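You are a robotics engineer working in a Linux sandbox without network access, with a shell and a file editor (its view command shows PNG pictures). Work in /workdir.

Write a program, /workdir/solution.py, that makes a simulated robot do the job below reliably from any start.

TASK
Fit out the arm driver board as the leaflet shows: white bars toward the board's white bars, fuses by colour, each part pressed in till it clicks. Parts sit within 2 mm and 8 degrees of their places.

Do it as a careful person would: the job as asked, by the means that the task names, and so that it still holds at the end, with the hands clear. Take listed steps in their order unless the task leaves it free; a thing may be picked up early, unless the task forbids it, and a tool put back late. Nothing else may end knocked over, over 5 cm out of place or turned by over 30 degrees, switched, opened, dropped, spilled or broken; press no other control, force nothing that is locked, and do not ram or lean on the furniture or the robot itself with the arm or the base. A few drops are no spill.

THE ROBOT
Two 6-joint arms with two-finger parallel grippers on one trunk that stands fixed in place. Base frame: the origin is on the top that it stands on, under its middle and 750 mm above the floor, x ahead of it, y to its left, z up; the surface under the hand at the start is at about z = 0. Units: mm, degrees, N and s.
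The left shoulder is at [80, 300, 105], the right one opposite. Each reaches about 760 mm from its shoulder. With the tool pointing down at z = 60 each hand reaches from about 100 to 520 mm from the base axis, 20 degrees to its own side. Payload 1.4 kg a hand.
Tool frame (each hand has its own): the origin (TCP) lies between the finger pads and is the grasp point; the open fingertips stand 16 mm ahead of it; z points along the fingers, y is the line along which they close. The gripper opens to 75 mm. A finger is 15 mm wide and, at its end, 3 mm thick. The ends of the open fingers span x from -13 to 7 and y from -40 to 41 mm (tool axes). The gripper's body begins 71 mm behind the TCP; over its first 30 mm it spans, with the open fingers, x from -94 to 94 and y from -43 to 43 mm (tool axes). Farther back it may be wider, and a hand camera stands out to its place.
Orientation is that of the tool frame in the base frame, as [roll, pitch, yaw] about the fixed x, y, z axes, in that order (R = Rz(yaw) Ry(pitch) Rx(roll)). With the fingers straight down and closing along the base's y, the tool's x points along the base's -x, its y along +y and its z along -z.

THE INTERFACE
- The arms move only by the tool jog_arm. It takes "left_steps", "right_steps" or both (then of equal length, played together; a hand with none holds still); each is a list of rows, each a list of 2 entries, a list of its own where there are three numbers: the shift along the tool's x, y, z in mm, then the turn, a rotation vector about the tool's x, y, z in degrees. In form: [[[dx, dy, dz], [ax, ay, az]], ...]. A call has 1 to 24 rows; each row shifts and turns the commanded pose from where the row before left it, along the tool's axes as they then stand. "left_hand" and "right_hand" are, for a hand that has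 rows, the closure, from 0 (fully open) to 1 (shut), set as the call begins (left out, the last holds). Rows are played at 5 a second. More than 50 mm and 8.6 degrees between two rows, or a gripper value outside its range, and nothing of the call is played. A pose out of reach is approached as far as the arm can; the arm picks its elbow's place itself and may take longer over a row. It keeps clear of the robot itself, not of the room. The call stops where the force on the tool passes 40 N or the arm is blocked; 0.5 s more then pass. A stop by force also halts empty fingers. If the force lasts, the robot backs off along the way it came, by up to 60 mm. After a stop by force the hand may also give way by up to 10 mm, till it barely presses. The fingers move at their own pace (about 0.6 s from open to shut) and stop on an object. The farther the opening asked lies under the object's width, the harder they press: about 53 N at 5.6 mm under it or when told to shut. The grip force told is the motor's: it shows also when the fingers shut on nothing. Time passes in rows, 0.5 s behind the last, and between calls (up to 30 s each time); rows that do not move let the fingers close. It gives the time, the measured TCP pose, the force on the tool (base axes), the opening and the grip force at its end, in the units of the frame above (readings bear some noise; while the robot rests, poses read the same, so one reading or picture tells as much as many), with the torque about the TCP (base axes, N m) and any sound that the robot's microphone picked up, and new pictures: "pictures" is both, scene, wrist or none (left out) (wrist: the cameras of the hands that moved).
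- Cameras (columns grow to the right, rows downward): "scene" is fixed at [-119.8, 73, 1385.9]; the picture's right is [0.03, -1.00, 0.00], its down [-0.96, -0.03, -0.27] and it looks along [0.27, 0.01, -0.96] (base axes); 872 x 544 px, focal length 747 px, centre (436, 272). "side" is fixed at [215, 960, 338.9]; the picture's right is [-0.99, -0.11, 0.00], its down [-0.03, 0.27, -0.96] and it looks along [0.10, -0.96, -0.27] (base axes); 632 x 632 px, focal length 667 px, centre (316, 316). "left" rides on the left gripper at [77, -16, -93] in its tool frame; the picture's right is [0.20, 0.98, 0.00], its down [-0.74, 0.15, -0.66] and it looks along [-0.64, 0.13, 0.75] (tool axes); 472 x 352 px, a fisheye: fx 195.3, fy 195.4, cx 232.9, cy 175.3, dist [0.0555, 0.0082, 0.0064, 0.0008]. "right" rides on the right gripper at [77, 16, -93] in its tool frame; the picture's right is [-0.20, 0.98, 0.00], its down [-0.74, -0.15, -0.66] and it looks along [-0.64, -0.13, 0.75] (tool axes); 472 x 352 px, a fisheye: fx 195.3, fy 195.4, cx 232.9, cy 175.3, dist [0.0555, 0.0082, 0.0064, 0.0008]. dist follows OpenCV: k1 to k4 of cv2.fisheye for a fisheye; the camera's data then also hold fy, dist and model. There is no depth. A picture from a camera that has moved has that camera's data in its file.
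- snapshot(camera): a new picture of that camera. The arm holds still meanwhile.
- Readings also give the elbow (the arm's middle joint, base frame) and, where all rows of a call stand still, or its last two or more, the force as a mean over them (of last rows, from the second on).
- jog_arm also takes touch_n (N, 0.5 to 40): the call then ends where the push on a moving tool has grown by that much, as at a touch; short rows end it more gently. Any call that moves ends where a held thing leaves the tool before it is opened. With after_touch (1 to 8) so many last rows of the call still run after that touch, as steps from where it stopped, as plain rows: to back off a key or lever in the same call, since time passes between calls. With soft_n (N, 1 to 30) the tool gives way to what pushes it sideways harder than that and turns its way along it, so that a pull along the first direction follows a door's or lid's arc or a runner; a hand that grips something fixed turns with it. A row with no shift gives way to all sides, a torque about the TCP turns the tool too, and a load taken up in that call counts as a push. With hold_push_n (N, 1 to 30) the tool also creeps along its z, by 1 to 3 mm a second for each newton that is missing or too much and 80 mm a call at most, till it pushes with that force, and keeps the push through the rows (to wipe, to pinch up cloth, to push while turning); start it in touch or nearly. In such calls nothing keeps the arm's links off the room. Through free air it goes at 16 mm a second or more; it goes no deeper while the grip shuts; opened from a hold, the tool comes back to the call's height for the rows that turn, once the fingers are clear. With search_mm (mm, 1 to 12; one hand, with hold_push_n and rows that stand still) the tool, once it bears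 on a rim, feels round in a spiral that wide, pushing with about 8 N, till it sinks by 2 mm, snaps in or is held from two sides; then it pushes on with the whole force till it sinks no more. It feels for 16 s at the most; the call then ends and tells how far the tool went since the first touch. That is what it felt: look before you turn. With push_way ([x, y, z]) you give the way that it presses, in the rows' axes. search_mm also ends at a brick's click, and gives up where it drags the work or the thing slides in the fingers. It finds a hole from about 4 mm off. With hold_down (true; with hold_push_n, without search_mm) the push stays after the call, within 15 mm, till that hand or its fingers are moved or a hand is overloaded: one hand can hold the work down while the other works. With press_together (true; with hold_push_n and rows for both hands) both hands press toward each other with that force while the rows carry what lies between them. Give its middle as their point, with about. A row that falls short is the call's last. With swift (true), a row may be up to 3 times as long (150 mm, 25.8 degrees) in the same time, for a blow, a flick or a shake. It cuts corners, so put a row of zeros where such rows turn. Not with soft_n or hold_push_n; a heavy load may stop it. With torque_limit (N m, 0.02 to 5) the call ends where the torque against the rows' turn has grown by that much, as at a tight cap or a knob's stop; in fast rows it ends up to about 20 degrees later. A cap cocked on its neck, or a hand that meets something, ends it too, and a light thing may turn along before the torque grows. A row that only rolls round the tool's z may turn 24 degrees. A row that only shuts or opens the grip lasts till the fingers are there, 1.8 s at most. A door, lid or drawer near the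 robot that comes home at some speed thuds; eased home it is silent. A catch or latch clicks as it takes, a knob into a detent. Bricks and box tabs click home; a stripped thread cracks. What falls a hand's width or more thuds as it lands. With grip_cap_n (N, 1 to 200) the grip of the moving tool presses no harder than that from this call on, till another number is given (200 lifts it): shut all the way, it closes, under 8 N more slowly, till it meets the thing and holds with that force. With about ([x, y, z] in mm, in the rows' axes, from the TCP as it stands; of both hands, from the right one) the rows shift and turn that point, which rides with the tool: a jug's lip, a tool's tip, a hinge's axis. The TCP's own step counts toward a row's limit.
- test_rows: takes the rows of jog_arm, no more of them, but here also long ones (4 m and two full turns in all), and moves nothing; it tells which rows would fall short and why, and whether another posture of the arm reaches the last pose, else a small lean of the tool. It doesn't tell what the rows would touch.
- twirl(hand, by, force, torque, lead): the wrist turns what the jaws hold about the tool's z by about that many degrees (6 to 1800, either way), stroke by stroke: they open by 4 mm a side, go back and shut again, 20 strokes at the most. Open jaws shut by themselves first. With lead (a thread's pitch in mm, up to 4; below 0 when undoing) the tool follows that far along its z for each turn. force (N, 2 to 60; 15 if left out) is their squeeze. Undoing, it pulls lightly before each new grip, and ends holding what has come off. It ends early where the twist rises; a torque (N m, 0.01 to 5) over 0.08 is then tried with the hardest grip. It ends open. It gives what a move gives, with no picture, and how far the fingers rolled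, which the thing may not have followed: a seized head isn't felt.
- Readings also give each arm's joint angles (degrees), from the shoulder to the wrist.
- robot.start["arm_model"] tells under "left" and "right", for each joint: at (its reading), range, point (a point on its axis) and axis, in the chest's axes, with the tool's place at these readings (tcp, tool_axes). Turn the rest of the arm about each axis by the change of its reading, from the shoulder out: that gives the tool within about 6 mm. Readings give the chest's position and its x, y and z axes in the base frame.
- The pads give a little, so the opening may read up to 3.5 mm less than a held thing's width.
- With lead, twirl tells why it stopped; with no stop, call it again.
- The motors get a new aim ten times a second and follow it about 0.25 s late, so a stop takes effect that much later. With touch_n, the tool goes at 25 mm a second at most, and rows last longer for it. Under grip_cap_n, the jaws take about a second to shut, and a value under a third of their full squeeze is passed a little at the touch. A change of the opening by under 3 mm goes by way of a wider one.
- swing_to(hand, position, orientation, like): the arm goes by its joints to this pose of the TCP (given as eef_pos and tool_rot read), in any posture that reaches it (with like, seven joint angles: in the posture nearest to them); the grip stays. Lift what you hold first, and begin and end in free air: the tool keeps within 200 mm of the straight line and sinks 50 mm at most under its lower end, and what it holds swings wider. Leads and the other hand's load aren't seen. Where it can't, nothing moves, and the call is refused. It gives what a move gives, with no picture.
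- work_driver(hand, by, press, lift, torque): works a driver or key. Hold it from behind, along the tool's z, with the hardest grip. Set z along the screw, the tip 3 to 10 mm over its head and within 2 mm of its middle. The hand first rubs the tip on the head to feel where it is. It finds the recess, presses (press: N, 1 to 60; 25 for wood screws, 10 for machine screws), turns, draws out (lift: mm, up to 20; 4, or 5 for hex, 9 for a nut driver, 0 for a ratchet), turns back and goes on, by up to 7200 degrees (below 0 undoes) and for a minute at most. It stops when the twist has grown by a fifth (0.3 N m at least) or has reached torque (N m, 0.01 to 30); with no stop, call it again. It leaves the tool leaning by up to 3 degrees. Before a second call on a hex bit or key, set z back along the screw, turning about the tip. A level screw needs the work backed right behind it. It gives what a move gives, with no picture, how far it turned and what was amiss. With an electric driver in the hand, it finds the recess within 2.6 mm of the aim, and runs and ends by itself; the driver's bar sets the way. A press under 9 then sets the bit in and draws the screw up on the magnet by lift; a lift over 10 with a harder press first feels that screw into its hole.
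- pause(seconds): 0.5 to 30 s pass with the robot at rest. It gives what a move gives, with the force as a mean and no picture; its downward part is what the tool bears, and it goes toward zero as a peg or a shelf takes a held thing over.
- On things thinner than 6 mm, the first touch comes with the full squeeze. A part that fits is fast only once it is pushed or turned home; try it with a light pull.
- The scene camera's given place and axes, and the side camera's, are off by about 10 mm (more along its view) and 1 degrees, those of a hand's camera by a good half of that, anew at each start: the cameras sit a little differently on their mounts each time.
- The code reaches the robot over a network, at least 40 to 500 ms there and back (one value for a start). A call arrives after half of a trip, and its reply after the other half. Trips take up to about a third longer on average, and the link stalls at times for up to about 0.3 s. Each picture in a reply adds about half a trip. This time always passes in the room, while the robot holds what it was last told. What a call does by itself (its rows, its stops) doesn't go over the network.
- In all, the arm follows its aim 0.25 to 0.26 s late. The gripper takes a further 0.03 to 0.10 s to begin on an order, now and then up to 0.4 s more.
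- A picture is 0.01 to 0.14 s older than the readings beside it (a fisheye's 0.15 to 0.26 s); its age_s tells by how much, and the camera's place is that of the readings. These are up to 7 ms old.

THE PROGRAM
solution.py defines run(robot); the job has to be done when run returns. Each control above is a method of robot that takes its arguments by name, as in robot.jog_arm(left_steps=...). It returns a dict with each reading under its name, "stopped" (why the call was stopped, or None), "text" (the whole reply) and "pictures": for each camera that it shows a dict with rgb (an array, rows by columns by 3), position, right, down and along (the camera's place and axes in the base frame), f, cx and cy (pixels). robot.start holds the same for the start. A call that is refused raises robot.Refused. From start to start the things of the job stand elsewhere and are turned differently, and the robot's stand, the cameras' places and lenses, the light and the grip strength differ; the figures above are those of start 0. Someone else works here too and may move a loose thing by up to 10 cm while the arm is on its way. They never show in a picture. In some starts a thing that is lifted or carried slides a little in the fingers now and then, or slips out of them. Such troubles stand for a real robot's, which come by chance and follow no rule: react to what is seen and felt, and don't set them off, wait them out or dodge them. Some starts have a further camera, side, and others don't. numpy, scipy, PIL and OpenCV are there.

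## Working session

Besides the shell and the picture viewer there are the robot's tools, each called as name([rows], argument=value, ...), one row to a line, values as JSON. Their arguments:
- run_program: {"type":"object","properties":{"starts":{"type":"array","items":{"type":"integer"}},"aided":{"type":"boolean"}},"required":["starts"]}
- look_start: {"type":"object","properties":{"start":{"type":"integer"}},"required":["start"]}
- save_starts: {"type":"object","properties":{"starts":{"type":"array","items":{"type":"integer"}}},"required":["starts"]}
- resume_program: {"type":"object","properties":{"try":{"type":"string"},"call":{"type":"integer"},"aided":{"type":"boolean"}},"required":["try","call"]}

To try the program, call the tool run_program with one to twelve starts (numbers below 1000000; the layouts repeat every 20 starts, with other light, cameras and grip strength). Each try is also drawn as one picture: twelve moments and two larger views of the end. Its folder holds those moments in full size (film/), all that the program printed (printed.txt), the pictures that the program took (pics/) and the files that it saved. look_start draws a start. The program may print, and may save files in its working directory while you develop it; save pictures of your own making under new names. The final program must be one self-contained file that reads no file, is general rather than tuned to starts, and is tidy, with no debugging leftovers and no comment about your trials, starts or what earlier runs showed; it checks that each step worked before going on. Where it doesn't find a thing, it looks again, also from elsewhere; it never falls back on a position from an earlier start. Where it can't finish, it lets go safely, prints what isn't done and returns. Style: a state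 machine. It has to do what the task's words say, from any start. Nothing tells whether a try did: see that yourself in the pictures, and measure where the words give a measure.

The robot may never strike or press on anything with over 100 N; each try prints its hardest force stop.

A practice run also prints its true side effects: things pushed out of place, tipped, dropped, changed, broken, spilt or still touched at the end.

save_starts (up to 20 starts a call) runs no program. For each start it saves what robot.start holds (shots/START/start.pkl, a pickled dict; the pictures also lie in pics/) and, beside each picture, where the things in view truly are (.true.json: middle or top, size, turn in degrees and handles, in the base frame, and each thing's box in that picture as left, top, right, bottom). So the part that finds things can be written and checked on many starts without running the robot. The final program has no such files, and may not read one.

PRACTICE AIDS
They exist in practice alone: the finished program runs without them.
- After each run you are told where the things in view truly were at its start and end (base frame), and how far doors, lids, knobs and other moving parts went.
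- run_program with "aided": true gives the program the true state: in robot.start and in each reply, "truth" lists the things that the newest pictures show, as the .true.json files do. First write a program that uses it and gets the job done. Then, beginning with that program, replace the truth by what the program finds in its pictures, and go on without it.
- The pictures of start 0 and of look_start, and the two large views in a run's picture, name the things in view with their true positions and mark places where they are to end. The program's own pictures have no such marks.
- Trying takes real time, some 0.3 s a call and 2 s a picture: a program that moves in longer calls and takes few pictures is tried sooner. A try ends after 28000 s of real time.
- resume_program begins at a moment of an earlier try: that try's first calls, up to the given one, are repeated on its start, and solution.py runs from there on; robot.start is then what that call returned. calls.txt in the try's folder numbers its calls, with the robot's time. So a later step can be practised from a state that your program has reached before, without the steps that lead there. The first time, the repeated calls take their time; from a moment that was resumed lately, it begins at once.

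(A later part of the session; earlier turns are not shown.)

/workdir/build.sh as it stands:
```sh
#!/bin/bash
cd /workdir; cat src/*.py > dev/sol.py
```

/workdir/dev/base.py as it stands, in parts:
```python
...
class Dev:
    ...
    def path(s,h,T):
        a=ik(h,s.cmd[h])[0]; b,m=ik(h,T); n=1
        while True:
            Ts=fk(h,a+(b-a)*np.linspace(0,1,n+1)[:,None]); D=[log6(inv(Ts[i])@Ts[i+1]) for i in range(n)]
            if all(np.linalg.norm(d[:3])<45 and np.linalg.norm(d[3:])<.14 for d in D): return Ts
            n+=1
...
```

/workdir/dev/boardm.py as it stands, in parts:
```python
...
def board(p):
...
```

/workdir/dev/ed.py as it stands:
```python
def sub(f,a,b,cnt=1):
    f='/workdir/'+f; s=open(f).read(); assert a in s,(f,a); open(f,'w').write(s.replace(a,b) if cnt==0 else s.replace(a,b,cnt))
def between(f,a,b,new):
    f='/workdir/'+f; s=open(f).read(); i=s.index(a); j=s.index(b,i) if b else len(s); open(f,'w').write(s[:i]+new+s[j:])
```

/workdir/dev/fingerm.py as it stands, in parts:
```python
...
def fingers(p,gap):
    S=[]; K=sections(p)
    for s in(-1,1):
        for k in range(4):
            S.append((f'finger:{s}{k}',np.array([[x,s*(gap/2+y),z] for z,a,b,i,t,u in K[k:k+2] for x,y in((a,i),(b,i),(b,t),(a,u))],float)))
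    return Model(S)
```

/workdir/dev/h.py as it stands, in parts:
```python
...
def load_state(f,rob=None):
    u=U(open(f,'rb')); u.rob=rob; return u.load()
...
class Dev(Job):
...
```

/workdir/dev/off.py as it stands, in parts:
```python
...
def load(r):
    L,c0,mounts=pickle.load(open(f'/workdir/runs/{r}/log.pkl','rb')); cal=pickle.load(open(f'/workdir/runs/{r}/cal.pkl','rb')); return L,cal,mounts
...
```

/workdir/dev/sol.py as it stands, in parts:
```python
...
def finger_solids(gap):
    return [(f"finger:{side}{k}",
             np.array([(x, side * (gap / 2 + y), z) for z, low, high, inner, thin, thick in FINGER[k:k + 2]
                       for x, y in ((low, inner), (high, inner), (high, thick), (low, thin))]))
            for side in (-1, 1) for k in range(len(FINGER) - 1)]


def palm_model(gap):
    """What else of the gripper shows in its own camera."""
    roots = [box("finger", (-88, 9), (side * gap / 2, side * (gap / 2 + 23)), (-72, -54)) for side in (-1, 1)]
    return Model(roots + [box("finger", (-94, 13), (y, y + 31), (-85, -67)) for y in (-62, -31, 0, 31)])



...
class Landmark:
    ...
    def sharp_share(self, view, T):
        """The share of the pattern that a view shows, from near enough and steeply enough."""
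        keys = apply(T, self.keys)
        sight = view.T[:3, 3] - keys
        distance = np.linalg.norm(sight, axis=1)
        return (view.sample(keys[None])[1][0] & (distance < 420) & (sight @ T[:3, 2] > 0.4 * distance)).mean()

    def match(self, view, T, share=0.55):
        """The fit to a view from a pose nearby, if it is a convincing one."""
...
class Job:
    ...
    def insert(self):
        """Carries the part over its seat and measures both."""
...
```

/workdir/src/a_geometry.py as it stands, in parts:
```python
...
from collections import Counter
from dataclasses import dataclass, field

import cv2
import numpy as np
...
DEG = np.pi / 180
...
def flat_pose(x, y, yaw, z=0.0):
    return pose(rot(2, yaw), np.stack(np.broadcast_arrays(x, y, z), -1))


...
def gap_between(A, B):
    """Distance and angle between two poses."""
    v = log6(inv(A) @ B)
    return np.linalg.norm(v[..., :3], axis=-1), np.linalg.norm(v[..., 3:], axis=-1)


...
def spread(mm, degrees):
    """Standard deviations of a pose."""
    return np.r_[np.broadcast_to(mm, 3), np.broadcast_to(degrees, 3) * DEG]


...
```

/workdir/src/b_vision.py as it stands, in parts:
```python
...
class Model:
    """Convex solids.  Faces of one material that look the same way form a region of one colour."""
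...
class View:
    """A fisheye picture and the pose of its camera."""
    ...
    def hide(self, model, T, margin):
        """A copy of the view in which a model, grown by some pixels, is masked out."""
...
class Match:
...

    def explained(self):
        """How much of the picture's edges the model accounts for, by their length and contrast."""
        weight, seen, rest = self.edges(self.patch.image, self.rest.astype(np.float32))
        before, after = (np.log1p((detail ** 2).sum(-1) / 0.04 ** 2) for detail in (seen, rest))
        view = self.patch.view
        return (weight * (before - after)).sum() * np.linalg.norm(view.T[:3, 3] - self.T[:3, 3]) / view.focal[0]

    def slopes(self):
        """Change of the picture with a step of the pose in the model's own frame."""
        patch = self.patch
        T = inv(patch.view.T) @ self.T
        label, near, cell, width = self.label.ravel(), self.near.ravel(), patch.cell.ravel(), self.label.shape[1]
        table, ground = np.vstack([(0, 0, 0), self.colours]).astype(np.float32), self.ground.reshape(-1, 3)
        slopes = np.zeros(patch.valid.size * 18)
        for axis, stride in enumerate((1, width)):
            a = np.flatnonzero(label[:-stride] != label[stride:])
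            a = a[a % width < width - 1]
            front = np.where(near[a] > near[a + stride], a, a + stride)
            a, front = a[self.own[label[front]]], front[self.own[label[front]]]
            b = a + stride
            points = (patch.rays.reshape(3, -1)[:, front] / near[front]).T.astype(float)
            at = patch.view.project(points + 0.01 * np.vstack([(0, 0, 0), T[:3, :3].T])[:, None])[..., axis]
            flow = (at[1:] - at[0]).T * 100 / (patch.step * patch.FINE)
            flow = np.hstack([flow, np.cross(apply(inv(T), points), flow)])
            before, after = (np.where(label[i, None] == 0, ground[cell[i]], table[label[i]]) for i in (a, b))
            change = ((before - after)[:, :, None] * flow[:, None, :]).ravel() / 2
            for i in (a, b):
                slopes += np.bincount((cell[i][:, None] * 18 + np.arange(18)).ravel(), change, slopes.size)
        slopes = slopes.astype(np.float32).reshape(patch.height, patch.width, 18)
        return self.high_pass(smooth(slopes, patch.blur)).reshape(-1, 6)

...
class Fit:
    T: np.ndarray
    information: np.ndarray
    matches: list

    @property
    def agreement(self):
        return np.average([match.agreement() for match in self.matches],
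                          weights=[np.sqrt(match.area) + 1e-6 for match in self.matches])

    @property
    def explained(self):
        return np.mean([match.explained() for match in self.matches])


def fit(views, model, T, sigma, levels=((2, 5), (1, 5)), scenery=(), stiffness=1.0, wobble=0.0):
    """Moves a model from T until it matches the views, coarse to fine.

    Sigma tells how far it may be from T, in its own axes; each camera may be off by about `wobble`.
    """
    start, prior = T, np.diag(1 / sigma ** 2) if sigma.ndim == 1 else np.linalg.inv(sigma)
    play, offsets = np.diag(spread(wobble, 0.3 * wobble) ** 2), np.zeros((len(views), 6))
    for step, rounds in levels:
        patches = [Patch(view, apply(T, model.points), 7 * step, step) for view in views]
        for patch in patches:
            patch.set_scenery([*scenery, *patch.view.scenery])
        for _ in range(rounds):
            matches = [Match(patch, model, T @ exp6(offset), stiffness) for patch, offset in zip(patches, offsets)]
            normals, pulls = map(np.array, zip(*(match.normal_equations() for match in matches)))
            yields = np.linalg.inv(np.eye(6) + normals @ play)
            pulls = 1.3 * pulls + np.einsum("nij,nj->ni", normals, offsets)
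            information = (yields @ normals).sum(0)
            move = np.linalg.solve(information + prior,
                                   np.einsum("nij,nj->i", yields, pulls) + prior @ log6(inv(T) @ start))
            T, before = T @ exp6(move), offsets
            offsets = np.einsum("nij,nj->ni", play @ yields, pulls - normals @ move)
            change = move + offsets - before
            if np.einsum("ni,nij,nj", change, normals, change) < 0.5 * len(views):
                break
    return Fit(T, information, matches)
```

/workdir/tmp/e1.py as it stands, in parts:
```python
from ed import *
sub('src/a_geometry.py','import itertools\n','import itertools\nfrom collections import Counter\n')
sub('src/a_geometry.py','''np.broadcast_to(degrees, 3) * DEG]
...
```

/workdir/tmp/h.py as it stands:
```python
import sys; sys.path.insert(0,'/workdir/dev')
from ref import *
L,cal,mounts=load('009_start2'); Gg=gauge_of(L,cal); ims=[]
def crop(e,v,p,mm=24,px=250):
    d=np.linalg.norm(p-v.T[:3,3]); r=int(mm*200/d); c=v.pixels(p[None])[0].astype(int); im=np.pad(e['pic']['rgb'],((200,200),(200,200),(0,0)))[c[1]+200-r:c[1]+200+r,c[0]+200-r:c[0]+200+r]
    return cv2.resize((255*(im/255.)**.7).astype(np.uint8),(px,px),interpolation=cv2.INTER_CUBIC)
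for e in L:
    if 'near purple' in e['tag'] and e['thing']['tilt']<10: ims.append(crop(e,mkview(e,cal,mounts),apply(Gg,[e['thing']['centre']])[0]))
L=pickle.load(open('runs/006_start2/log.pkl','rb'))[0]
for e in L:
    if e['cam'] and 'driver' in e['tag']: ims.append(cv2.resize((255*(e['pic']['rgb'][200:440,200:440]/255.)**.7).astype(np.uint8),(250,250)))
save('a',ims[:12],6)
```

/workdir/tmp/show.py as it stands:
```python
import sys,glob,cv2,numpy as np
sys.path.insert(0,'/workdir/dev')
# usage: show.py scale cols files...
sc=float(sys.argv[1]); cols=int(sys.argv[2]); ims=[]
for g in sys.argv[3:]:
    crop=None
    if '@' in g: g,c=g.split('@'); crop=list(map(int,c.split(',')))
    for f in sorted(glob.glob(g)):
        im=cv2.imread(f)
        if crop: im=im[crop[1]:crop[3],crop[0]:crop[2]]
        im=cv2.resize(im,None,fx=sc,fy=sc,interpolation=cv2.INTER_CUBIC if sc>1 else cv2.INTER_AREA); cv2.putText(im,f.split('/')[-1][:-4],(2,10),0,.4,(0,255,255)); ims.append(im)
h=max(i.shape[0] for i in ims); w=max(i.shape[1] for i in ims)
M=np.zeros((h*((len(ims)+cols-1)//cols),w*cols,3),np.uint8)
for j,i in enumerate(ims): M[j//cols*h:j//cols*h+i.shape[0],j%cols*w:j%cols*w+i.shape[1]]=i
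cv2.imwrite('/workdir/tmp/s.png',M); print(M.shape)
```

```bash
cd /workdir && export OMP_NUM_THREADS=1 OPENBLAS_NUM_THREADS=1 && cat > tmp/e2.py <<'EOF'
from ed import *
between('src/b_vision.py','    def explained(self):\n        """How much','    def slopes(','''    def edge_strength(self):
        """Along the model's edges, by length and contrast: what the picture has, and what the model leaves over."""
        weight, *details = self.edges(self.patch.image, self.rest.astype(np.float32))
        view = self.patch.view
        scale = np.linalg.norm(view.T[:3, 3] - self.T[:3, 3]) / view.focal[0]
        return [scale * (weight * np.log1p((detail ** 2).sum(-1) / 0.04 ** 2)).sum() for detail in details]

''')
between('src/b_vision.py','    @property\n    def explained(self):','def fit(','''    @cached_property
    def edges(self):
        return np.mean([match.edge_strength() for match in self.matches], 0)

    @property
    def explained(self):
        """How much of the pictures' edges the model accounts for."""
        return self.edges[0] - self.edges[1]

    @property
    def share(self):
        return self.explained / (self.edges[0] + 1e-6)


''')
sub('src/a_geometry.py','from dataclasses import dataclass, field\n','from dataclasses import dataclass\nfrom functools import cached_property\n')
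EOF
PYTHONPATH=dev python3 tmp/e2.py && ./build.sh && cat >> dev/h.py <<'EOF'
class Run:
    """a logged run"""
    def __init__(s,name):
        s.dir=glob.glob('/workdir/runs/%s*'%name)[0]; s.V,s.trace,s.F=pickle.load(open(s.dir+'/log.pkl','rb')); s.VN={v['n']:v for v in s.V}
    def view(s,n):
        v=s.VN[n]; rgb=cv2.imread('%s/pics/%03d_%s.png'%(s.dir,n,v['side']))[...,::-1]; w=View(dict(v['pic'],rgb=rgb),v['T'])
        w.side,w.q,w.way,w.gap,w.sure,w.n=v['side'],v['q'],v['way'],v['gap'],True,n; w.fingers=(Model(finger_solids(v['gap'])),v['tool'])
        return w.hide(palm_model(v['gap']),v['tool'],3)
    def state(s,n,name=''):
        fs=[f for f in glob.glob(s.dir+'/st/*%s*.pkl'%name) if int(f.split('/')[-1].split('_')[0])<=n]
        f=max(fs,key=lambda f:int(f.split('/')[-1].split('_')[0])); job=Dev.__new__(Dev); job.__dict__=load_state(f,type('R',(),dict(n=n))())[2]; return job
EOF
cat > tmp/k3.py <<'EOF'
import sys; sys.path.insert(0,'dev')
from h import *
R=Run('019'); rng=np.random.default_rng(0)
B=[f for f in R.F if f[1]=='board']
for n,tag,name,T,T0 in B[::12]+B[-2:]:
    job=R.state(n); v=R.view(n); v=v.hide(*v.fingers,4)
    if job.held is not None: v=v.hide(job.kind.model,v.fingers[1]@job.held,4)
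    m=job.world.board.model; f=fit([v],m,T,spread(4,1.5),((2,5),(1,4)),stiffness=3); out='%d %s true ag %.2f sh %.2f seen %.2f | '%(n,name[:4],f.agreement,f.share,job.world.board.sharp_share(v,T))
    for d in ((44,0,0),(35,10,5),(-25,-40,10),(8,6,3)):
        f=fit([v],m,T@flat_pose(d[0],d[1],d[2]*DEG),spread(20,8),((6,8),(3,8),(2,4),(1,4)),stiffness=3); out+='(%.0f: %.2f %.2f) '%(gap_between(f.T,T)[0],f.agreement,f.share)
    print(out)
EOF
python3 tmp/k3.py
```

```text
[ WARN:0@1.164] global loadsave.cpp:275 findDecoder imread_('/workdir/runs/019_start2/pics/037_left.png'): can't open/read file: check file path/integrity
Traceback (most recent call last):
  File "/workdir/tmp/k3.py", line 6, in <module>
    job=R.state(n); v=R.view(n); v=v.hide(*v.fingers,4)
                      ~~~~~~^^^
  File "/workdir/dev/h.py", line 94, in view
    v=s.VN[n]; rgb=cv2.imread('%s/pics/%03d_%s.png'%(s.dir,n,v['side']))[...,::-1]; w=View(dict(v['pic'],rgb=rgb),v['T'])
                   ~~~~~~~~~~~~~~~~~~~~~~~~~~~~~~~~~~~~~~~~~~~~~~~~~~~~~^^^^^^^^^^
TypeError: 'NoneType' object is not subscriptable
```

```bash
cd /workdir && export OMP_NUM_THREADS=1 OPENBLAS_NUM_THREADS=1 && ls runs/019_start2/pics | grep png | sed -n '22,34p' | tr '\n' ' '; python3 - <<'EOF'
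import pickle,glob
V,tr,F=pickle.load(open('/workdir/runs/019_start2/log.pkl','rb')); print([(v['n'],v['side'][0]) for v in V[:36]], len(V), len(glob.glob('/workdir/runs/019_start2/pics/*.png')))
EOF
```

```text
039_left.png 040_left.png 042_left.png 044_left.png 046_left.png 049_left.png 055_left.png 056_left.png 057_left.png 059_left.png 060_left.png 061_left.png 063_left.png [(0, 'l'), (0, 'r'), (4, 'l'), (5, 'l'), (6, 'l'), (7, 'l'), (8, 'l'), (9, 'l'), (10, 'l'), (10, 'l'), (12, 'r'), (13, 'r'), (14, 'r'), (16, 'r'), (17, 'r'), (18, 'r'), (19, 'r'), (19, 'r'), (20, 'r'), (22, 'r'), (23, 'r'), (25, 'l'), (26, 'l'), (27, 'l'), (28, 'l'), (29, 'l'), (31, 'l'), (36, 'l'), (37, 'l'), (38, 'l'), (39, 'l'), (40, 'l'), (41, 'l'), (42, 'l'), (43, 'l'), (44, 'l')] 608 608
```

```bash
cd /workdir && export OMP_NUM_THREADS=1 OPENBLAS_NUM_THREADS=1 && PYTHONPATH=dev python3 - <<'EOF'
from ed import *
sub('dev/h.py',"s.VN={v['n']:v for v in s.V}","s.VN={v['n']:v for v in s.V}\n        fs=sorted(glob.glob(s.dir+'/pics/*.png'),key=lambda f:int(f.split('/')[-1].split('_')[0])); s.files=dict(zip(sorted(s.VN)[::-1],fs[::-1]))")
sub('dev/h.py',"cv2.imread('%s/pics/%03d_%s.png'%(s.dir,n,v['side']))","cv2.imread(s.files[n])")
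EOF
python3 tmp/k3.py
```

```text
37 disp true ag 0.54 sh 0.25 seen 0.91 | (38: 0.12 -0.28) (36: -0.03 -0.24) (55: 0.06 -0.20) (0: 0.53 0.25) 
71 disp true ag 0.54 sh 0.26 seen 0.91 | (37: 0.19 -0.25) (38: -0.05 -0.24) (56: 0.06 -0.20) (0: 0.54 0.25) 
116 disp true ag 0.54 sh 0.25 seen 0.91 | (36: 0.22 -0.26) (37: -0.04 -0.24) (56: 0.05 -0.21) (0: 0.53 0.24) 
170 proc true ag 0.73 sh 0.35 seen 0.36 | (38: 0.21 0.03) (30: 0.10 -0.03) (53: 0.11 -0.42) (0: 0.73 0.35) 
242 driv true ag 0.70 sh 0.38 seen 0.83 | (43: 0.15 -0.18) (29: 0.00 -0.28) (54: 0.06 -0.16) (0: 0.70 0.38) 
412 blue true ag 0.74 sh 0.36 seen 0.82 | (42: 0.42 0.06) (25: 0.09 -0.14) (34: 0.03 -0.68) (0: 0.74 0.36) 
491 blue true ag 0.71 sh 0.31 seen 0.65 | (43: 0.41 0.03) (25: 0.01 -0.17) (29: 0.01 -0.73) (0: 0.71 0.31) 
553 blue true ag 0.70 sh 0.29 seen 0.59 | (44: 0.35 -0.02) (25: 0.09 -0.14) (29: 0.02 -0.82) (0: 0.70 0.29) 
652 blue true ag 0.67 sh 0.32 seen 0.71 | (37: 0.29 -0.10) (31: -0.04 -0.24) (49: 0.06 -0.36) (0: 0.67 0.32) 
713 blue true ag 0.66 sh 0.31 seen 0.65 | (38: 0.27 -0.13) (34: 0.22 -0.22) (50: 0.04 -0.39) (0: 0.66 0.31) 
894 yell true ag 0.68 sh 0.24 seen 0.94 | (45: 0.40 0.05) (24: 0.07 -0.18) (40: 0.01 -0.70) (0: 0.67 0.23) 
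1123 plug true ag 0.59 sh 0.18 seen 0.18 | (40: 0.15 -0.40) (30: -0.02 -0.41) (26: 0.04 -0.23) (0: 0.56 0.15) 
1226 rela true ag 0.45 sh 0.01 seen 0.28 | (38: 0.10 -0.49) (20: 0.03 -0.35) (35: 0.01 -0.33) (2: 0.24 -0.19) 
1259 rela true ag 0.47 sh 0.05 seen 0.33 | (31: 0.07 -0.43) (21: 0.08 -0.29) (33: 0.12 -0.23) (4: 0.08 -0.21) 
1280 rela true ag 0.50 sh 0.07 seen 0.33 | (29: 0.05 -0.42) (20: 0.01 -0.27) (31: 0.09 -0.21) (4: 0.06 -0.21) 
1300 rela true ag 0.56 sh 0.16 seen 0.50 | (33: 0.16 -0.35) (21: 0.05 -0.23) (30: 0.05 -0.20) (10: 0.16 -0.18) 
1322 rela true ag 0.47 sh 0.03 seen 0.33 | (30: 0.08 -0.41) (20: 0.05 -0.30) (30: 0.02 -0.13) (3: 0.08 -0.22) 
1340 rela true ag 0.47 sh 0.04 seen 0.33 | (31: 0.08 -0.41) (21: 0.03 -0.33) (31: 0.09 -0.19) (2: 0.12 -0.22) 
1363 rela true ag 0.55 sh 0.16 seen 0.50 | (33: 0.13 -0.37) (22: 0.04 -0.21) (32: 0.06 -0.23) (8: 0.09 -0.18) 
1382 rela true ag 0.49 sh 0.05 seen 0.33 | (33: 0.08 -0.43) (20: 0.06 -0.30) (35: 0.03 -0.34) (3: 0.11 -0.24) 
1399 rela true ag 0.59 sh 0.19 seen 0.50 | (33: 0.15 -0.32) (21: 0.05 -0.21) (31: 0.06 -0.21) (7: 0.12 -0.17) 
1400 rela true ag 0.48 sh 0.03 seen 0.33 | (34: 0.07 -0.41) (20: 0.02 -0.26) (30: 0.08 -0.22) (4: 0.07 -0.21) 
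```

```bash
cd /workdir && R=runs/019_start2; python3 tmp/show.py 1.5 1 $R/m/{1226,1123,652}_board.png; grep seated $R/dev.txt
```

```text
(942, 828, 3)
   188 seated d[-0.98 -0.58  1.5   1.72  0.73  0.54] ag 0.90 ex 1620
   209 seated d[ 0.35  0.   -0.66 -0.37 -1.46 -0.84] ag 0.76 ex 867
   258 seated d[ 0.38  0.18  0.64 -0.03  0.03 -0.88] ag 0.78 ex 930
   278 seated d[-0.09  0.09  0.43  0.28  0.76  1.31] ag 0.88 ex 848
   316 seated d[ 0.07 -0.14  0.83  0.01 -0.25 -0.9 ] ag 0.85 ex 820
   371 seated d[-0.1   0.    1.1  -0.42 -0.47 -0.72] ag 0.47 ex 101
   797 seated d[-0.07 -0.01  1.88 -0.35 -1.53  0.71] ag 0.52 ex 115
   1067 seated d[ 0.56  0.29  4.1  -1.62 -1.08  0.72] ag 0.80 ex 771
   1154 seated d[ 0.39 -0.33  0.92  0.21  0.45  0.43] ag 0.80 ex 663
   1169 seated d[ 0.45 -0.3   2.1  -0.2   3.46  0.48] ag 0.87 ex 665
```

View /workdir/tmp/s.png

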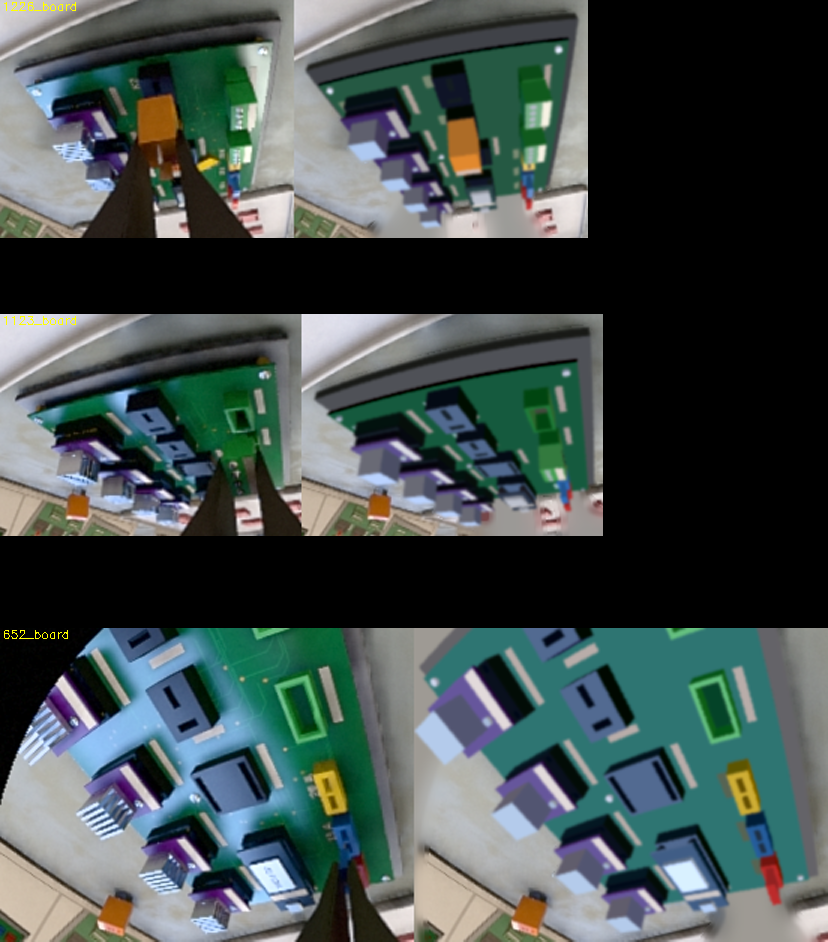

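```bash
cd /workdir; ls; wc -l src/*.py dev/h.py; cat src/a_geometry.py src/b_vision.py
```

```text
build.sh
dev
mont.py
pics
runs
shots
solution.py
src
start0
tmp
use.sh
   160 src/a_geometry.py
   334 src/b_vision.py
   166 src/c_models.py
   355 src/d_arm.py
   196 src/e_room.py
   221 src/f_find.py
    96 src/g_parts.py
   192 src/h_world.py
   199 src/i_plan.py
   470 src/j_job.py
   100 dev/h.py
  2489 total
"""Fits out the arm driver board with its thirteen parts, in the leaflet's order.

Everything is seen with the hand cameras, by matching rendered models to the
pictures.  Units are mm and radians; poses are 4 x 4 matrices.
"""
import copy
import itertools
from collections import Counter
from dataclasses import dataclass
from functools import cached_property

import cv2
import numpy as np
from scipy.spatial import ConvexHull
from scipy.spatial.transform import Rotation

DEG = np.pi / 180
SIDES = ("left", "right")


# ------------------------------------------------------------------ geometry

def rot(axis, angle):
    """Rotation matrices about a coordinate axis."""
    angle = np.asarray(angle, float)
    i, j = (axis + 1) % 3, (axis + 2) % 3
    R = np.zeros(angle.shape + (3, 3))
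    R[..., axis, axis] = 1
    R[..., i, i] = R[..., j, j] = np.cos(angle)
    R[..., j, i] = np.sin(angle)
    R[..., i, j] = -R[..., j, i]
    return R


def pose(R=np.eye(3), p=(0, 0, 0)):
    R, p = np.asarray(R, float), np.asarray(p, float)
    T = np.zeros(np.broadcast_shapes(R.shape[:-2], p.shape[:-1]) + (4, 4))
    T[..., :3, :3], T[..., :3, 3], T[..., 3, 3] = R, p, 1
    return T


def shift(x=0.0, y=0.0, z=0.0):
    return pose(p=(x, y, z))


def flat_pose(x, y, yaw, z=0.0):
    return pose(rot(2, yaw), np.stack(np.broadcast_arrays(x, y, z), -1))


def yaw_of(T):
    return np.arctan2(T[..., 1, 0], T[..., 0, 0])


def inv(T):
    R = np.swapaxes(T[..., :3, :3], -1, -2)
    return pose(R, -(R @ T[..., :3, 3:])[..., 0])


def apply(T, points):
    """Points (n x 3) carried by one pose or by each of many."""
    return np.asarray(points, float) @ np.swapaxes(T[..., :3, :3], -1, -2) + T[..., None, :3, 3]


def exp6(v):
    """Pose from a shift and a rotation vector."""
    v = np.asarray(v, float)
    R = Rotation.from_rotvec(v[..., 3:].reshape(-1, 3)).as_matrix()
    return pose(R.reshape(v.shape[:-1] + (3, 3)), v[..., :3])


def log6(T):
    turn = Rotation.from_matrix(T[..., :3, :3].reshape(-1, 3, 3)).as_rotvec()
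    return np.concatenate([T[..., :3, 3], turn.reshape(T.shape[:-2] + (3,))], -1)


def gap_between(A, B):
    """Distance and angle between two poses."""
    v = log6(inv(A) @ B)
    return np.linalg.norm(v[..., :3], axis=-1), np.linalg.norm(v[..., 3:], axis=-1)


def blend(A, B, shares):
    """Poses on the straight way from A to B."""
    return A @ exp6(np.multiply.outer(shares, log6(inv(A) @ B)))


def spread(mm, degrees):
    """Standard deviations of a pose."""
    return np.r_[np.broadcast_to(mm, 3), np.broadcast_to(degrees, 3) * DEG]


def carried_spread(T, mm, degrees):
    """The covariance, in a pose's own axes, of errors along and about the axes that the pose is given in."""
    back = T[:3, :3].T
    change = np.block([[back, back @ np.cross(T[:3, 3], np.eye(3))], [np.zeros((3, 3)), back]])
    return change @ np.diag(spread(mm, degrees) ** 2) @ change.T


# ---------------------------------------------------------------- kinematics

ARM_FOOT = {"left": (60, 300, 0), "right": (60, -300, 0)}
JOINT_AXES = (2, 1, 1, 1, 0, 2)
JOINT_STEPS = ((0, 0, 105), (20, 0, 0), (0, 0, 264), (245, 0, 60), (0, 0, -74), (0, 0, 0))
JOINT_RANGE = DEG * np.array([(-148, 148), (-88, 118), (-88, 85), (-178, -2), (-88, 88), (-118, 118)])
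LINK_MASSES = ((1, 1.2, (0, 0, 132)), (2, 1.0, (120, 0, 55)), (3, 0.46, (50, 0, -55)),
               (4, 0.35, (0, 0, -5)), (5, 0.65, (-5, 0, -85)))
DOWN = np.diag([-1.0, 1.0, -1.0])
SHOULDER = np.eye(6)[1]
WRIST_IN_TOOL = np.array([-44, 0, -166.3])


def links(side, q):
    """Nominal frames of the six joints and of the tool."""
    q = np.asarray(q, float)
    frames = [pose(p=ARM_FOOT[side])]
    for j in range(6):
        frames.append(frames[-1] @ pose(rot(JOINT_AXES[j], q[..., j]), JOINT_STEPS[j]))
    return frames[1:] + [frames[-1] @ pose(DOWN, WRIST_IN_TOOL)]


def forward(side, q):
    return links(side, q)[-1]


def inverse(side, T):
    """Joint angles for nominal tool poses, and the margin to the end of their range."""
    R = T[..., :3, :3]
    wrist = T[..., :3, 3] + R @ WRIST_IN_TOOL - ARM_FOOT[side]
    q1 = np.arctan2(wrist[..., 1], wrist[..., 0])
    M = rot(2, -q1) @ R @ DOWN
    pitch = np.arctan2(M[..., 0, 2], M[..., 2, 2])
    q5 = -np.arcsin(np.clip(M[..., 1, 2], -1, 1))
    q6 = np.arctan2(M[..., 1, 0], M[..., 1, 1])
    out = np.hypot(wrist[..., 0], wrist[..., 1]) - 20 + 74 * np.sin(pitch)
    up = wrist[..., 2] - 105 + 74 * np.cos(pitch)
    span, upper, fore = np.hypot(out, up), 264, np.hypot(245, 60)
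    bend = np.arccos(np.clip((span ** 2 + upper ** 2 - fore ** 2) / (2 * span * upper), -1, 1))
    q2 = np.arctan2(out, up) - bend
    q23 = np.arctan2(60, 245) - np.arctan2(up - upper * np.cos(q2), out - upper * np.sin(q2))
    q = np.stack([q1, q2, q23 - q2, pitch - q23, q5, q6], -1)
    margin = np.minimum(q - JOINT_RANGE[:, 0], JOINT_RANGE[:, 1] - q).min(-1)
    return q, np.minimum(margin, (upper + fore - span) / 200)


def gravity_load(q):
    """Rough torque of the arm's own weight on each joint, in N m."""
    frames = links("left", q)
    load = np.zeros(np.shape(q))
    for link, mass, centre in LINK_MASSES:
        point = apply(frames[link], [centre])[..., 0, :]
        for j in range(link + 1):
            lever, axis = point - frames[j][..., :3, 3], frames[j][..., :3, JOINT_AXES[j]]
            load[..., j] += mass * 0.00981 * (lever[..., 0] * axis[..., 1] - lever[..., 1] * axis[..., 0])
    return load


def tool_pose(p, yaw=0.0, pitch=0.0, roll=0.0):
    """Tool at p; with all angles at zero it points down, the camera toward the robot."""
    return pose(rot(2, yaw) @ rot(1, pitch) @ rot(0, roll) @ DOWN, p)


# ----------------------------------------------------------- render and match

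def box(material, x, y, z):
    return material, np.array(list(itertools.product(x, y, z)), float)


def block(material, x, y, length, width, z0, z1):
    return box(material, (x - length / 2, x + length / 2), (y - width / 2, y + width / 2), (z0, z1))


def disc(material, x, y, radius, z0, z1):
    angles = (np.arange(8) + 0.5) * np.pi / 4
    return material, np.array([(x + radius * np.cos(a), y + radius * np.sin(a), z) for a in angles for z in (z0, z1)])


def hull_planes(corners):
    planes = ConvexHull(corners).equations
    return planes[np.unique(planes.round(4) + 0.0, axis=0, return_index=True)[1]]


class Model:
    """Convex solids.  Faces of one material that look the same way form a region of one colour."""

    def __init__(self, solids):
        self.regions, self.spans, self.starts = [], [], []
        planes, ids, points = [], [], []
        for material, corners in solids:
            faces, size = hull_planes(corners), np.ptp(corners, axis=0)
            self.spans.append((len(planes), len(planes) + len(faces)))
            for face in faces:
                axis = int(np.abs(face[:3]).argmax())
                region = (material, axis, 1 if face[axis] > 0 else -1)
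                if size.min() < 0.35:
                    region = (material, int(size.argmin()), 1)
                if region not in self.regions:
                    self.regions.append(region)
                planes.append(face)
                ids.append(self.regions.index(region))
            if size.max() > 45:  # long edges bend in a fisheye picture
                i, j = np.triu_indices(len(corners), 1)
                corners = np.vstack([corners] + [corners[i] * t + corners[j] * (1 - t) for t in (0.2, 0.4, 0.6, 0.8)])
            self.starts.append(sum(map(len, points)))
            points.append(corners)
        self.planes, self.ids, self.points = np.array(planes), np.array(ids), np.vstack(points)
        self.solids = [corners for _, corners in solids]
        self.paint = np.array([PAINT[name.split(":")[0]] for name, _, _ in self.regions]) / 255
        self.rough = np.array([name.endswith(":rough") for name, _, _ in self.regions], np.float32)
        self.facing = np.array([sign * np.eye(3)[axis] for _, axis, sign in self.regions])

    def colours(self, T):
        """The colour to expect of each region under light from above."""
        return self.paint * (0.72 + 0.28 * self.facing @ T[2, :3])[:, None]


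class View:
    """A fisheye picture and the pose of its camera."""

    BLUR = 0.85

    def __init__(self, picture, T):
        self.image, self.T, self.scenery = picture["rgb"].astype(np.float32) / 255, T, []
        self.focal = np.array([picture["f"], picture["fy"]])
        self.centre = np.array([picture["cx"], picture["cy"]])
        self.angles = np.linspace(0, 2.2, 600)
        self.radii = self.angles * np.polyval(list(picture["dist"][::-1]) + [1], self.angles ** 2)
        height, width = self.image.shape[:2]
        self.size = np.array([width, height])
        u, v = np.meshgrid(np.arange(width), np.arange(height))
        self.valid = (np.hypot(u - width / 2, v - height / 2) < width / 2 - 8).astype(np.float32)
        pixels = self.image[::4, ::4]
        bare = (np.ptp(pixels, axis=-1) < 0.16 * pixels.max(-1)) & (pixels.min(-1) > 0.2)
        bare &= np.tensordot(T[2, :3], self.rays(u[::4, ::4], v[::4, ::4]), 1) < -0.3
        if bare.sum() > 300:
            self.image *= 0.65 / np.median(pixels[bare])

    def project(self, points):
        """Pixels of points given in the camera's frame."""
        r = np.hypot(points[..., 0], points[..., 1]) + 1e-9
        radius = np.interp(np.arctan2(r, points[..., 2]), self.angles, self.radii)
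        return points[..., :2] * (radius / r)[..., None] * self.focal + self.centre

    def pixels(self, points):
        """Pixels of points given in the world."""
        return self.project((points - self.T[:3, 3]) @ self.T[:3, :3])

    def rays(self, u, v):
        x, y = (u - self.centre[0]) / self.focal[0], (v - self.centre[1]) / self.focal[1]
        r = np.hypot(x, y) + 1e-9
        angle = np.interp(r, self.radii, self.angles)
        return np.stack([x * np.sin(angle) / r, y * np.sin(angle) / r, np.cos(angle)])

    def sample(self, points, image=None):
        """Colours at a grid of world points, and where they are valid."""
        at = self.pixels(points).astype(np.float32)
        source = self.image if image is None else image
        return cv2.remap(source, at, None, cv2.INTER_LINEAR), cv2.remap(self.valid, at, None, cv2.INTER_LINEAR) > 0.99

    def hide(self, model, T, margin):
        """A copy of the view in which a model, grown by some pixels, is masked out."""
        mask = np.zeros(self.valid.shape, np.uint8)
        for corners in np.split(self.pixels(apply(T, model.points)), model.starts[1:]):
            cv2.fillConvexPoly(mask, cv2.convexHull(corners.round().astype(np.int32)), 1)
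        view = copy.copy(self)
        view.valid = self.valid * (1 - cv2.dilate(mask, np.ones((2 * margin + 1,) * 2, np.uint8)))
        return view

    def share_seen(self, points):
        return self.sample(points[None])[1].mean()


def smooth(image, sigma):
    size = 2 * int(2.6 * sigma + 0.5) + 1
    return cv2.GaussianBlur(image, (size, size), sigma, borderType=cv2.BORDER_REPLICATE).reshape(image.shape)


def fill(image, known):
    """Spreads the known pixels into the rest."""
    weight = known.astype(np.float32)[..., None] + 1e-9
    both = np.concatenate([image * weight, weight], -1)
    total = both + both.mean((0, 1)) * 1e-5
    for k, sigma in enumerate((1.2, 3, 8)):
        total += smooth(both, sigma) * 0.03 ** (k + 1)
    return total[..., :3] / total[..., 3:]


class Patch:
    """The part of a view around some world points, in cells of `step` pixels with 2 x 2 rays each."""

    FINE = 2

    def __init__(self, view, points, margin, step=1):
        at = view.pixels(points)
        low = np.clip(at.min(0) - margin, 0, view.size - 4 * step).astype(int)
        high = np.clip(at.max(0) + margin, low + 4 * step, view.size).astype(int)
        self.view, self.step, self.low = view, step, low
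        self.width, self.height = width, height = (high - low) // step
        cut = np.s_[low[1]:low[1] + height * step, low[0]:low[0] + width * step]
        self.image = cv2.resize(view.image[cut], (width, height), interpolation=cv2.INTER_AREA)
        self.valid = cv2.resize(view.valid[cut], (width, height), interpolation=cv2.INTER_AREA)
        self.blur = view.BLUR / step
        if step > 1:
            self.image, self.blur = smooth(self.image, 0.7), np.hypot(self.blur, 0.7)
        j, i = np.meshgrid(np.arange(width * self.FINE), np.arange(height * self.FINE))
        self.cell = i // self.FINE * width + j // self.FINE
        u = low[0] - 0.5 + (j + (i * 0.382 + 0.2) % 1) * step / self.FINE
        v = low[1] - 0.5 + (i + (j * 0.382 + 0.7) % 1) * step / self.FINE
        self.rays = view.rays(u, v).astype(np.float32)
        self.set_scenery(())

    def set_scenery(self, scenery):
        """Renders the (model, pose) pairs that stay put while another model is matched."""
        self.near, self.label = np.zeros(self.cell.shape, np.float32), np.zeros(self.cell.shape, np.int32)
        self.colours = np.zeros((1, 3))
        for model, T in scenery:
            self.cast(model, T, self.near, self.label, len(self.colours))
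            self.colours = np.vstack([self.colours, model.colours(T)])

    def backdrops(self, scenery):
        """The scenery in its paint, several times and a little shifted; white where there is none."""
        self.set_scenery(scenery)
        self.colours[0] = 1
        image = self.colours.astype(np.float32)[self.label[::self.FINE, ::self.FINE]]
        return [np.roll(image, way, (0, 1)) for way in ((0, 0), (-2, -1), (1, -2), (2, 1), (-1, 2))]

    def cast(self, model, T, near, label, first):
        """Draws region numbers from `first` on into label, and inverse distances into near."""
        T = inv(self.view.T) @ T
        normals = model.planes[:, :3] @ T[:3, :3].T
        offsets = normals @ T[:3, 3] - model.planes[:, 3]
        scaled = (normals / np.where(abs(offsets) < 1e-6, 1e-6, offsets)[:, None]).astype(np.float32)
        at = (self.view.project(apply(T, model.points)) - self.low + 0.5) * self.FINE / self.step
        lows = np.clip(np.minimum.reduceat(at, model.starts) - 2, 0, near.shape[::-1]).astype(int).tolist()
        highs = np.clip(np.maximum.reduceat(at, model.starts) + 3, 0, near.shape[::-1]).astype(int).tolist()
        for (a, b), (x0, y0), (x1, y1) in zip(model.spans, lows, highs):
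            if x1 <= x0 or y1 <= y0:
                continue
            front = offsets[a:b] < 0
            if not front.any():
                continue
            rays = self.rays[:, y0:y1, x0:x1].reshape(3, -1)
            entries = scaled[a:b][front] @ rays
            entry = entries.min(0)
            hit = np.flatnonzero((entry > near[y0:y1, x0:x1].ravel()) & (entry > (scaled[a:b][~front] @ rays).max(0)))
            y, x = np.divmod(hit, x1 - x0)
            near[y + y0, x + x0] = entry[hit]
            label[y + y0, x + x0] = first + model.ids[a:b][front][entries[:, hit].argmin(0)]


class Match:
    """How well a model at pose T explains a patch, with the colours of its regions left free."""

    def __init__(self, patch, model, T, stiffness=1.0):
        self.patch, self.model, self.T = patch, model, T
        self.noise, self.band = (0.06, 3) if patch.step == 1 else (0.1, 5)
        self.near, label = patch.near.copy(), patch.label.copy()
        patch.cast(model, T, self.near, label, len(patch.colours))
        expected = np.vstack([patch.colours, model.colours(T)])
        present = np.bincount(label.ravel(), minlength=len(expected)) > 0
        present[0] = True
        self.used = np.flatnonzero(present)
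        self.label = (np.cumsum(present) - 1)[label]
        self.own = self.used >= len(patch.colours)
        count = len(self.used)
        shares = np.bincount((patch.cell * count + self.label).ravel(), minlength=patch.valid.size * count)
        shares = smooth(shares.astype(np.float32).reshape(patch.height, patch.width, -1) / patch.FINE ** 2, patch.blur)
        self.cover = shares[..., self.own].sum(-1)
        self.area = (self.cover * patch.valid).sum()
        bare = (shares[..., 0] > 0.97) & (patch.valid > 0.9)
        if patch.step == 1 or not bare.any():
            self.ground = fill(patch.image, bare)
        else:
            self.ground = np.broadcast_to(np.median(patch.image[bare], 0), patch.image.shape)
        self.shares, seen = shares, (patch.image - shares[..., :1] * self.ground).reshape(-1, 3)
        self.valid = patch.valid * (1 - 0.9 * shares[..., self.own] @ model.rough[self.used[self.own] - len(patch.colours)])
        shares, valid = shares[..., 1:].reshape(len(seen), -1), self.valid.ravel()
        self.expected, weight = expected[self.used[1:]], valid
        for _ in range(2):
            weighted = shares * weight[:, None]
            self.colours = np.linalg.solve(weighted.T @ shares + stiffness * np.eye(count - 1),
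                                           weighted.T @ seen + stiffness * self.expected).astype(np.float32)
            rest = seen - shares @ self.colours
            weight = valid / (1 + (rest ** 2).sum(1) / (3 * self.noise) ** 2)
        self.areas, self.rest = valid @ shares, rest.reshape(patch.image.shape)
        self.trust = weight.reshape(patch.height, patch.width, 1)
        self.detail = self.high_pass(self.rest)
        error = (self.detail ** 2).sum(-1).ravel() / self.noise ** 2
        self.weight, self.cost = valid / (1 + error), valid @ np.log1p(error)

    def high_pass(self, image):
        """Takes out slow changes of light, such as shadows and sheen."""
        return image - smooth(image * self.trust, self.band) / (smooth(self.trust, self.band) + 1e-4)

    def edges(self, *images):
        """A weight that is high along the model's edges, and the fine detail of the images."""
        valid = self.patch.valid[..., None]
        lines = smooth(np.abs(np.gradient(self.shares[..., self.own], axis=(0, 1))).sum((0, 3)), 1)
        details = [(image - smooth(image * valid, 2) / (smooth(valid, 2) + 1e-4)) * valid for image in images]
        return np.minimum(lines / 0.3, 1) * self.valid ** 2, *details

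    def agreement(self):
        """How well the picture's edges correlate with those of the model in its paint."""
        painted = self.shares[..., 1:] @ self.expected.astype(np.float32) + self.shares[..., :1] * self.ground
        weight, drawn, seen = self.edges(painted, self.patch.image)
        both, first, second = ((weight * (a * b).sum(-1)).sum() for a, b in ((drawn, seen), (drawn, drawn), (seen, seen)))
        return both / np.sqrt(first * second + 1e-9)

    def edge_strength(self):
        """Along the model's edges, by length and contrast: what the picture has, and what the model leaves over."""
        weight, *details = self.edges(self.patch.image, self.rest.astype(np.float32))
        view = self.patch.view
        scale = np.linalg.norm(view.T[:3, 3] - self.T[:3, 3]) / view.focal[0]
        return [scale * (weight * np.log1p((detail ** 2).sum(-1) / 0.04 ** 2)).sum() for detail in details]

    def slopes(self):
        """Change of the picture with a step of the pose in the model's own frame."""
        patch = self.patch
        T = inv(patch.view.T) @ self.T
        label, near, cell, width = self.label.ravel(), self.near.ravel(), patch.cell.ravel(), self.label.shape[1]
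        table, ground = np.vstack([(0, 0, 0), self.colours]).astype(np.float32), self.ground.reshape(-1, 3)
        slopes = np.zeros(patch.valid.size * 18)
        for axis, stride in enumerate((1, width)):
            a = np.flatnonzero(label[:-stride] != label[stride:])
            a = a[a % width < width - 1]
            front = np.where(near[a] > near[a + stride], a, a + stride)
            a, front = a[self.own[label[front]]], front[self.own[label[front]]]
            b = a + stride
            points = (patch.rays.reshape(3, -1)[:, front] / near[front]).T.astype(float)
            at = patch.view.project(points + 0.01 * np.vstack([(0, 0, 0), T[:3, :3].T])[:, None])[..., axis]
            flow = (at[1:] - at[0]).T * 100 / (patch.step * patch.FINE)
            flow = np.hstack([flow, np.cross(apply(inv(T), points), flow)])
            before, after = (np.where(label[i, None] == 0, ground[cell[i]], table[label[i]]) for i in (a, b))
            change = ((before - after)[:, :, None] * flow[:, None, :]).ravel() / 2
            for i in (a, b):
                slopes += np.bincount((cell[i][:, None] * 18 + np.arange(18)).ravel(), change, slopes.size)
        slopes = slopes.astype(np.float32).reshape(patch.height, patch.width, 18)
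        return self.high_pass(smooth(slopes, patch.blur)).reshape(-1, 6)

    def normal_equations(self):
        slopes = self.slopes()
        weighted = slopes * np.repeat(self.weight, 3)[:, None] / self.noise ** 2
        return (weighted.T @ slopes).astype(float), (weighted.T @ self.detail.ravel()).astype(float)


@dataclass
class Fit:
    T: np.ndarray
    information: np.ndarray
    matches: list

    @property
    def agreement(self):
        return np.average([match.agreement() for match in self.matches],
                          weights=[np.sqrt(match.area) + 1e-6 for match in self.matches])

    @cached_property
    def edges(self):
        return np.mean([match.edge_strength() for match in self.matches], 0)

    @property
    def explained(self):
        """How much of the pictures' edges the model accounts for."""
        return self.edges[0] - self.edges[1]

    @property
    def share(self):
        return self.explained / (self.edges[0] + 1e-6)


def fit(views, model, T, sigma, levels=((2, 5), (1, 5)), scenery=(), stiffness=1.0, wobble=0.0):
    """Moves a model from T until it matches the views, coarse to fine.

    Sigma tells how far it may be from T, in its own axes; each camera may be off by about `wobble`.
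    """
    start, prior = T, np.diag(1 / sigma ** 2) if sigma.ndim == 1 else np.linalg.inv(sigma)
    play, offsets = np.diag(spread(wobble, 0.3 * wobble) ** 2), np.zeros((len(views), 6))
    for step, rounds in levels:
        patches = [Patch(view, apply(T, model.points), 7 * step, step) for view in views]
        for patch in patches:
            patch.set_scenery([*scenery, *patch.view.scenery])
        for _ in range(rounds):
            matches = [Match(patch, model, T @ exp6(offset), stiffness) for patch, offset in zip(patches, offsets)]
            normals, pulls = map(np.array, zip(*(match.normal_equations() for match in matches)))
            yields = np.linalg.inv(np.eye(6) + normals @ play)
            pulls = 1.3 * pulls + np.einsum("nij,nj->ni", normals, offsets)
            information = (yields @ normals).sum(0)
            move = np.linalg.solve(information + prior,
                                   np.einsum("nij,nj->i", yields, pulls) + prior @ log6(inv(T) @ start))
            T, before = T @ exp6(move), offsets
            offsets = np.einsum("nij,nj->ni", play @ yields, pulls - normals @ move)
            change = move + offsets - before
            if np.einsum("ni,nij,nj", change, normals, change) < 0.5 * len(views):
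                break
    return Fit(T, information, matches)
```

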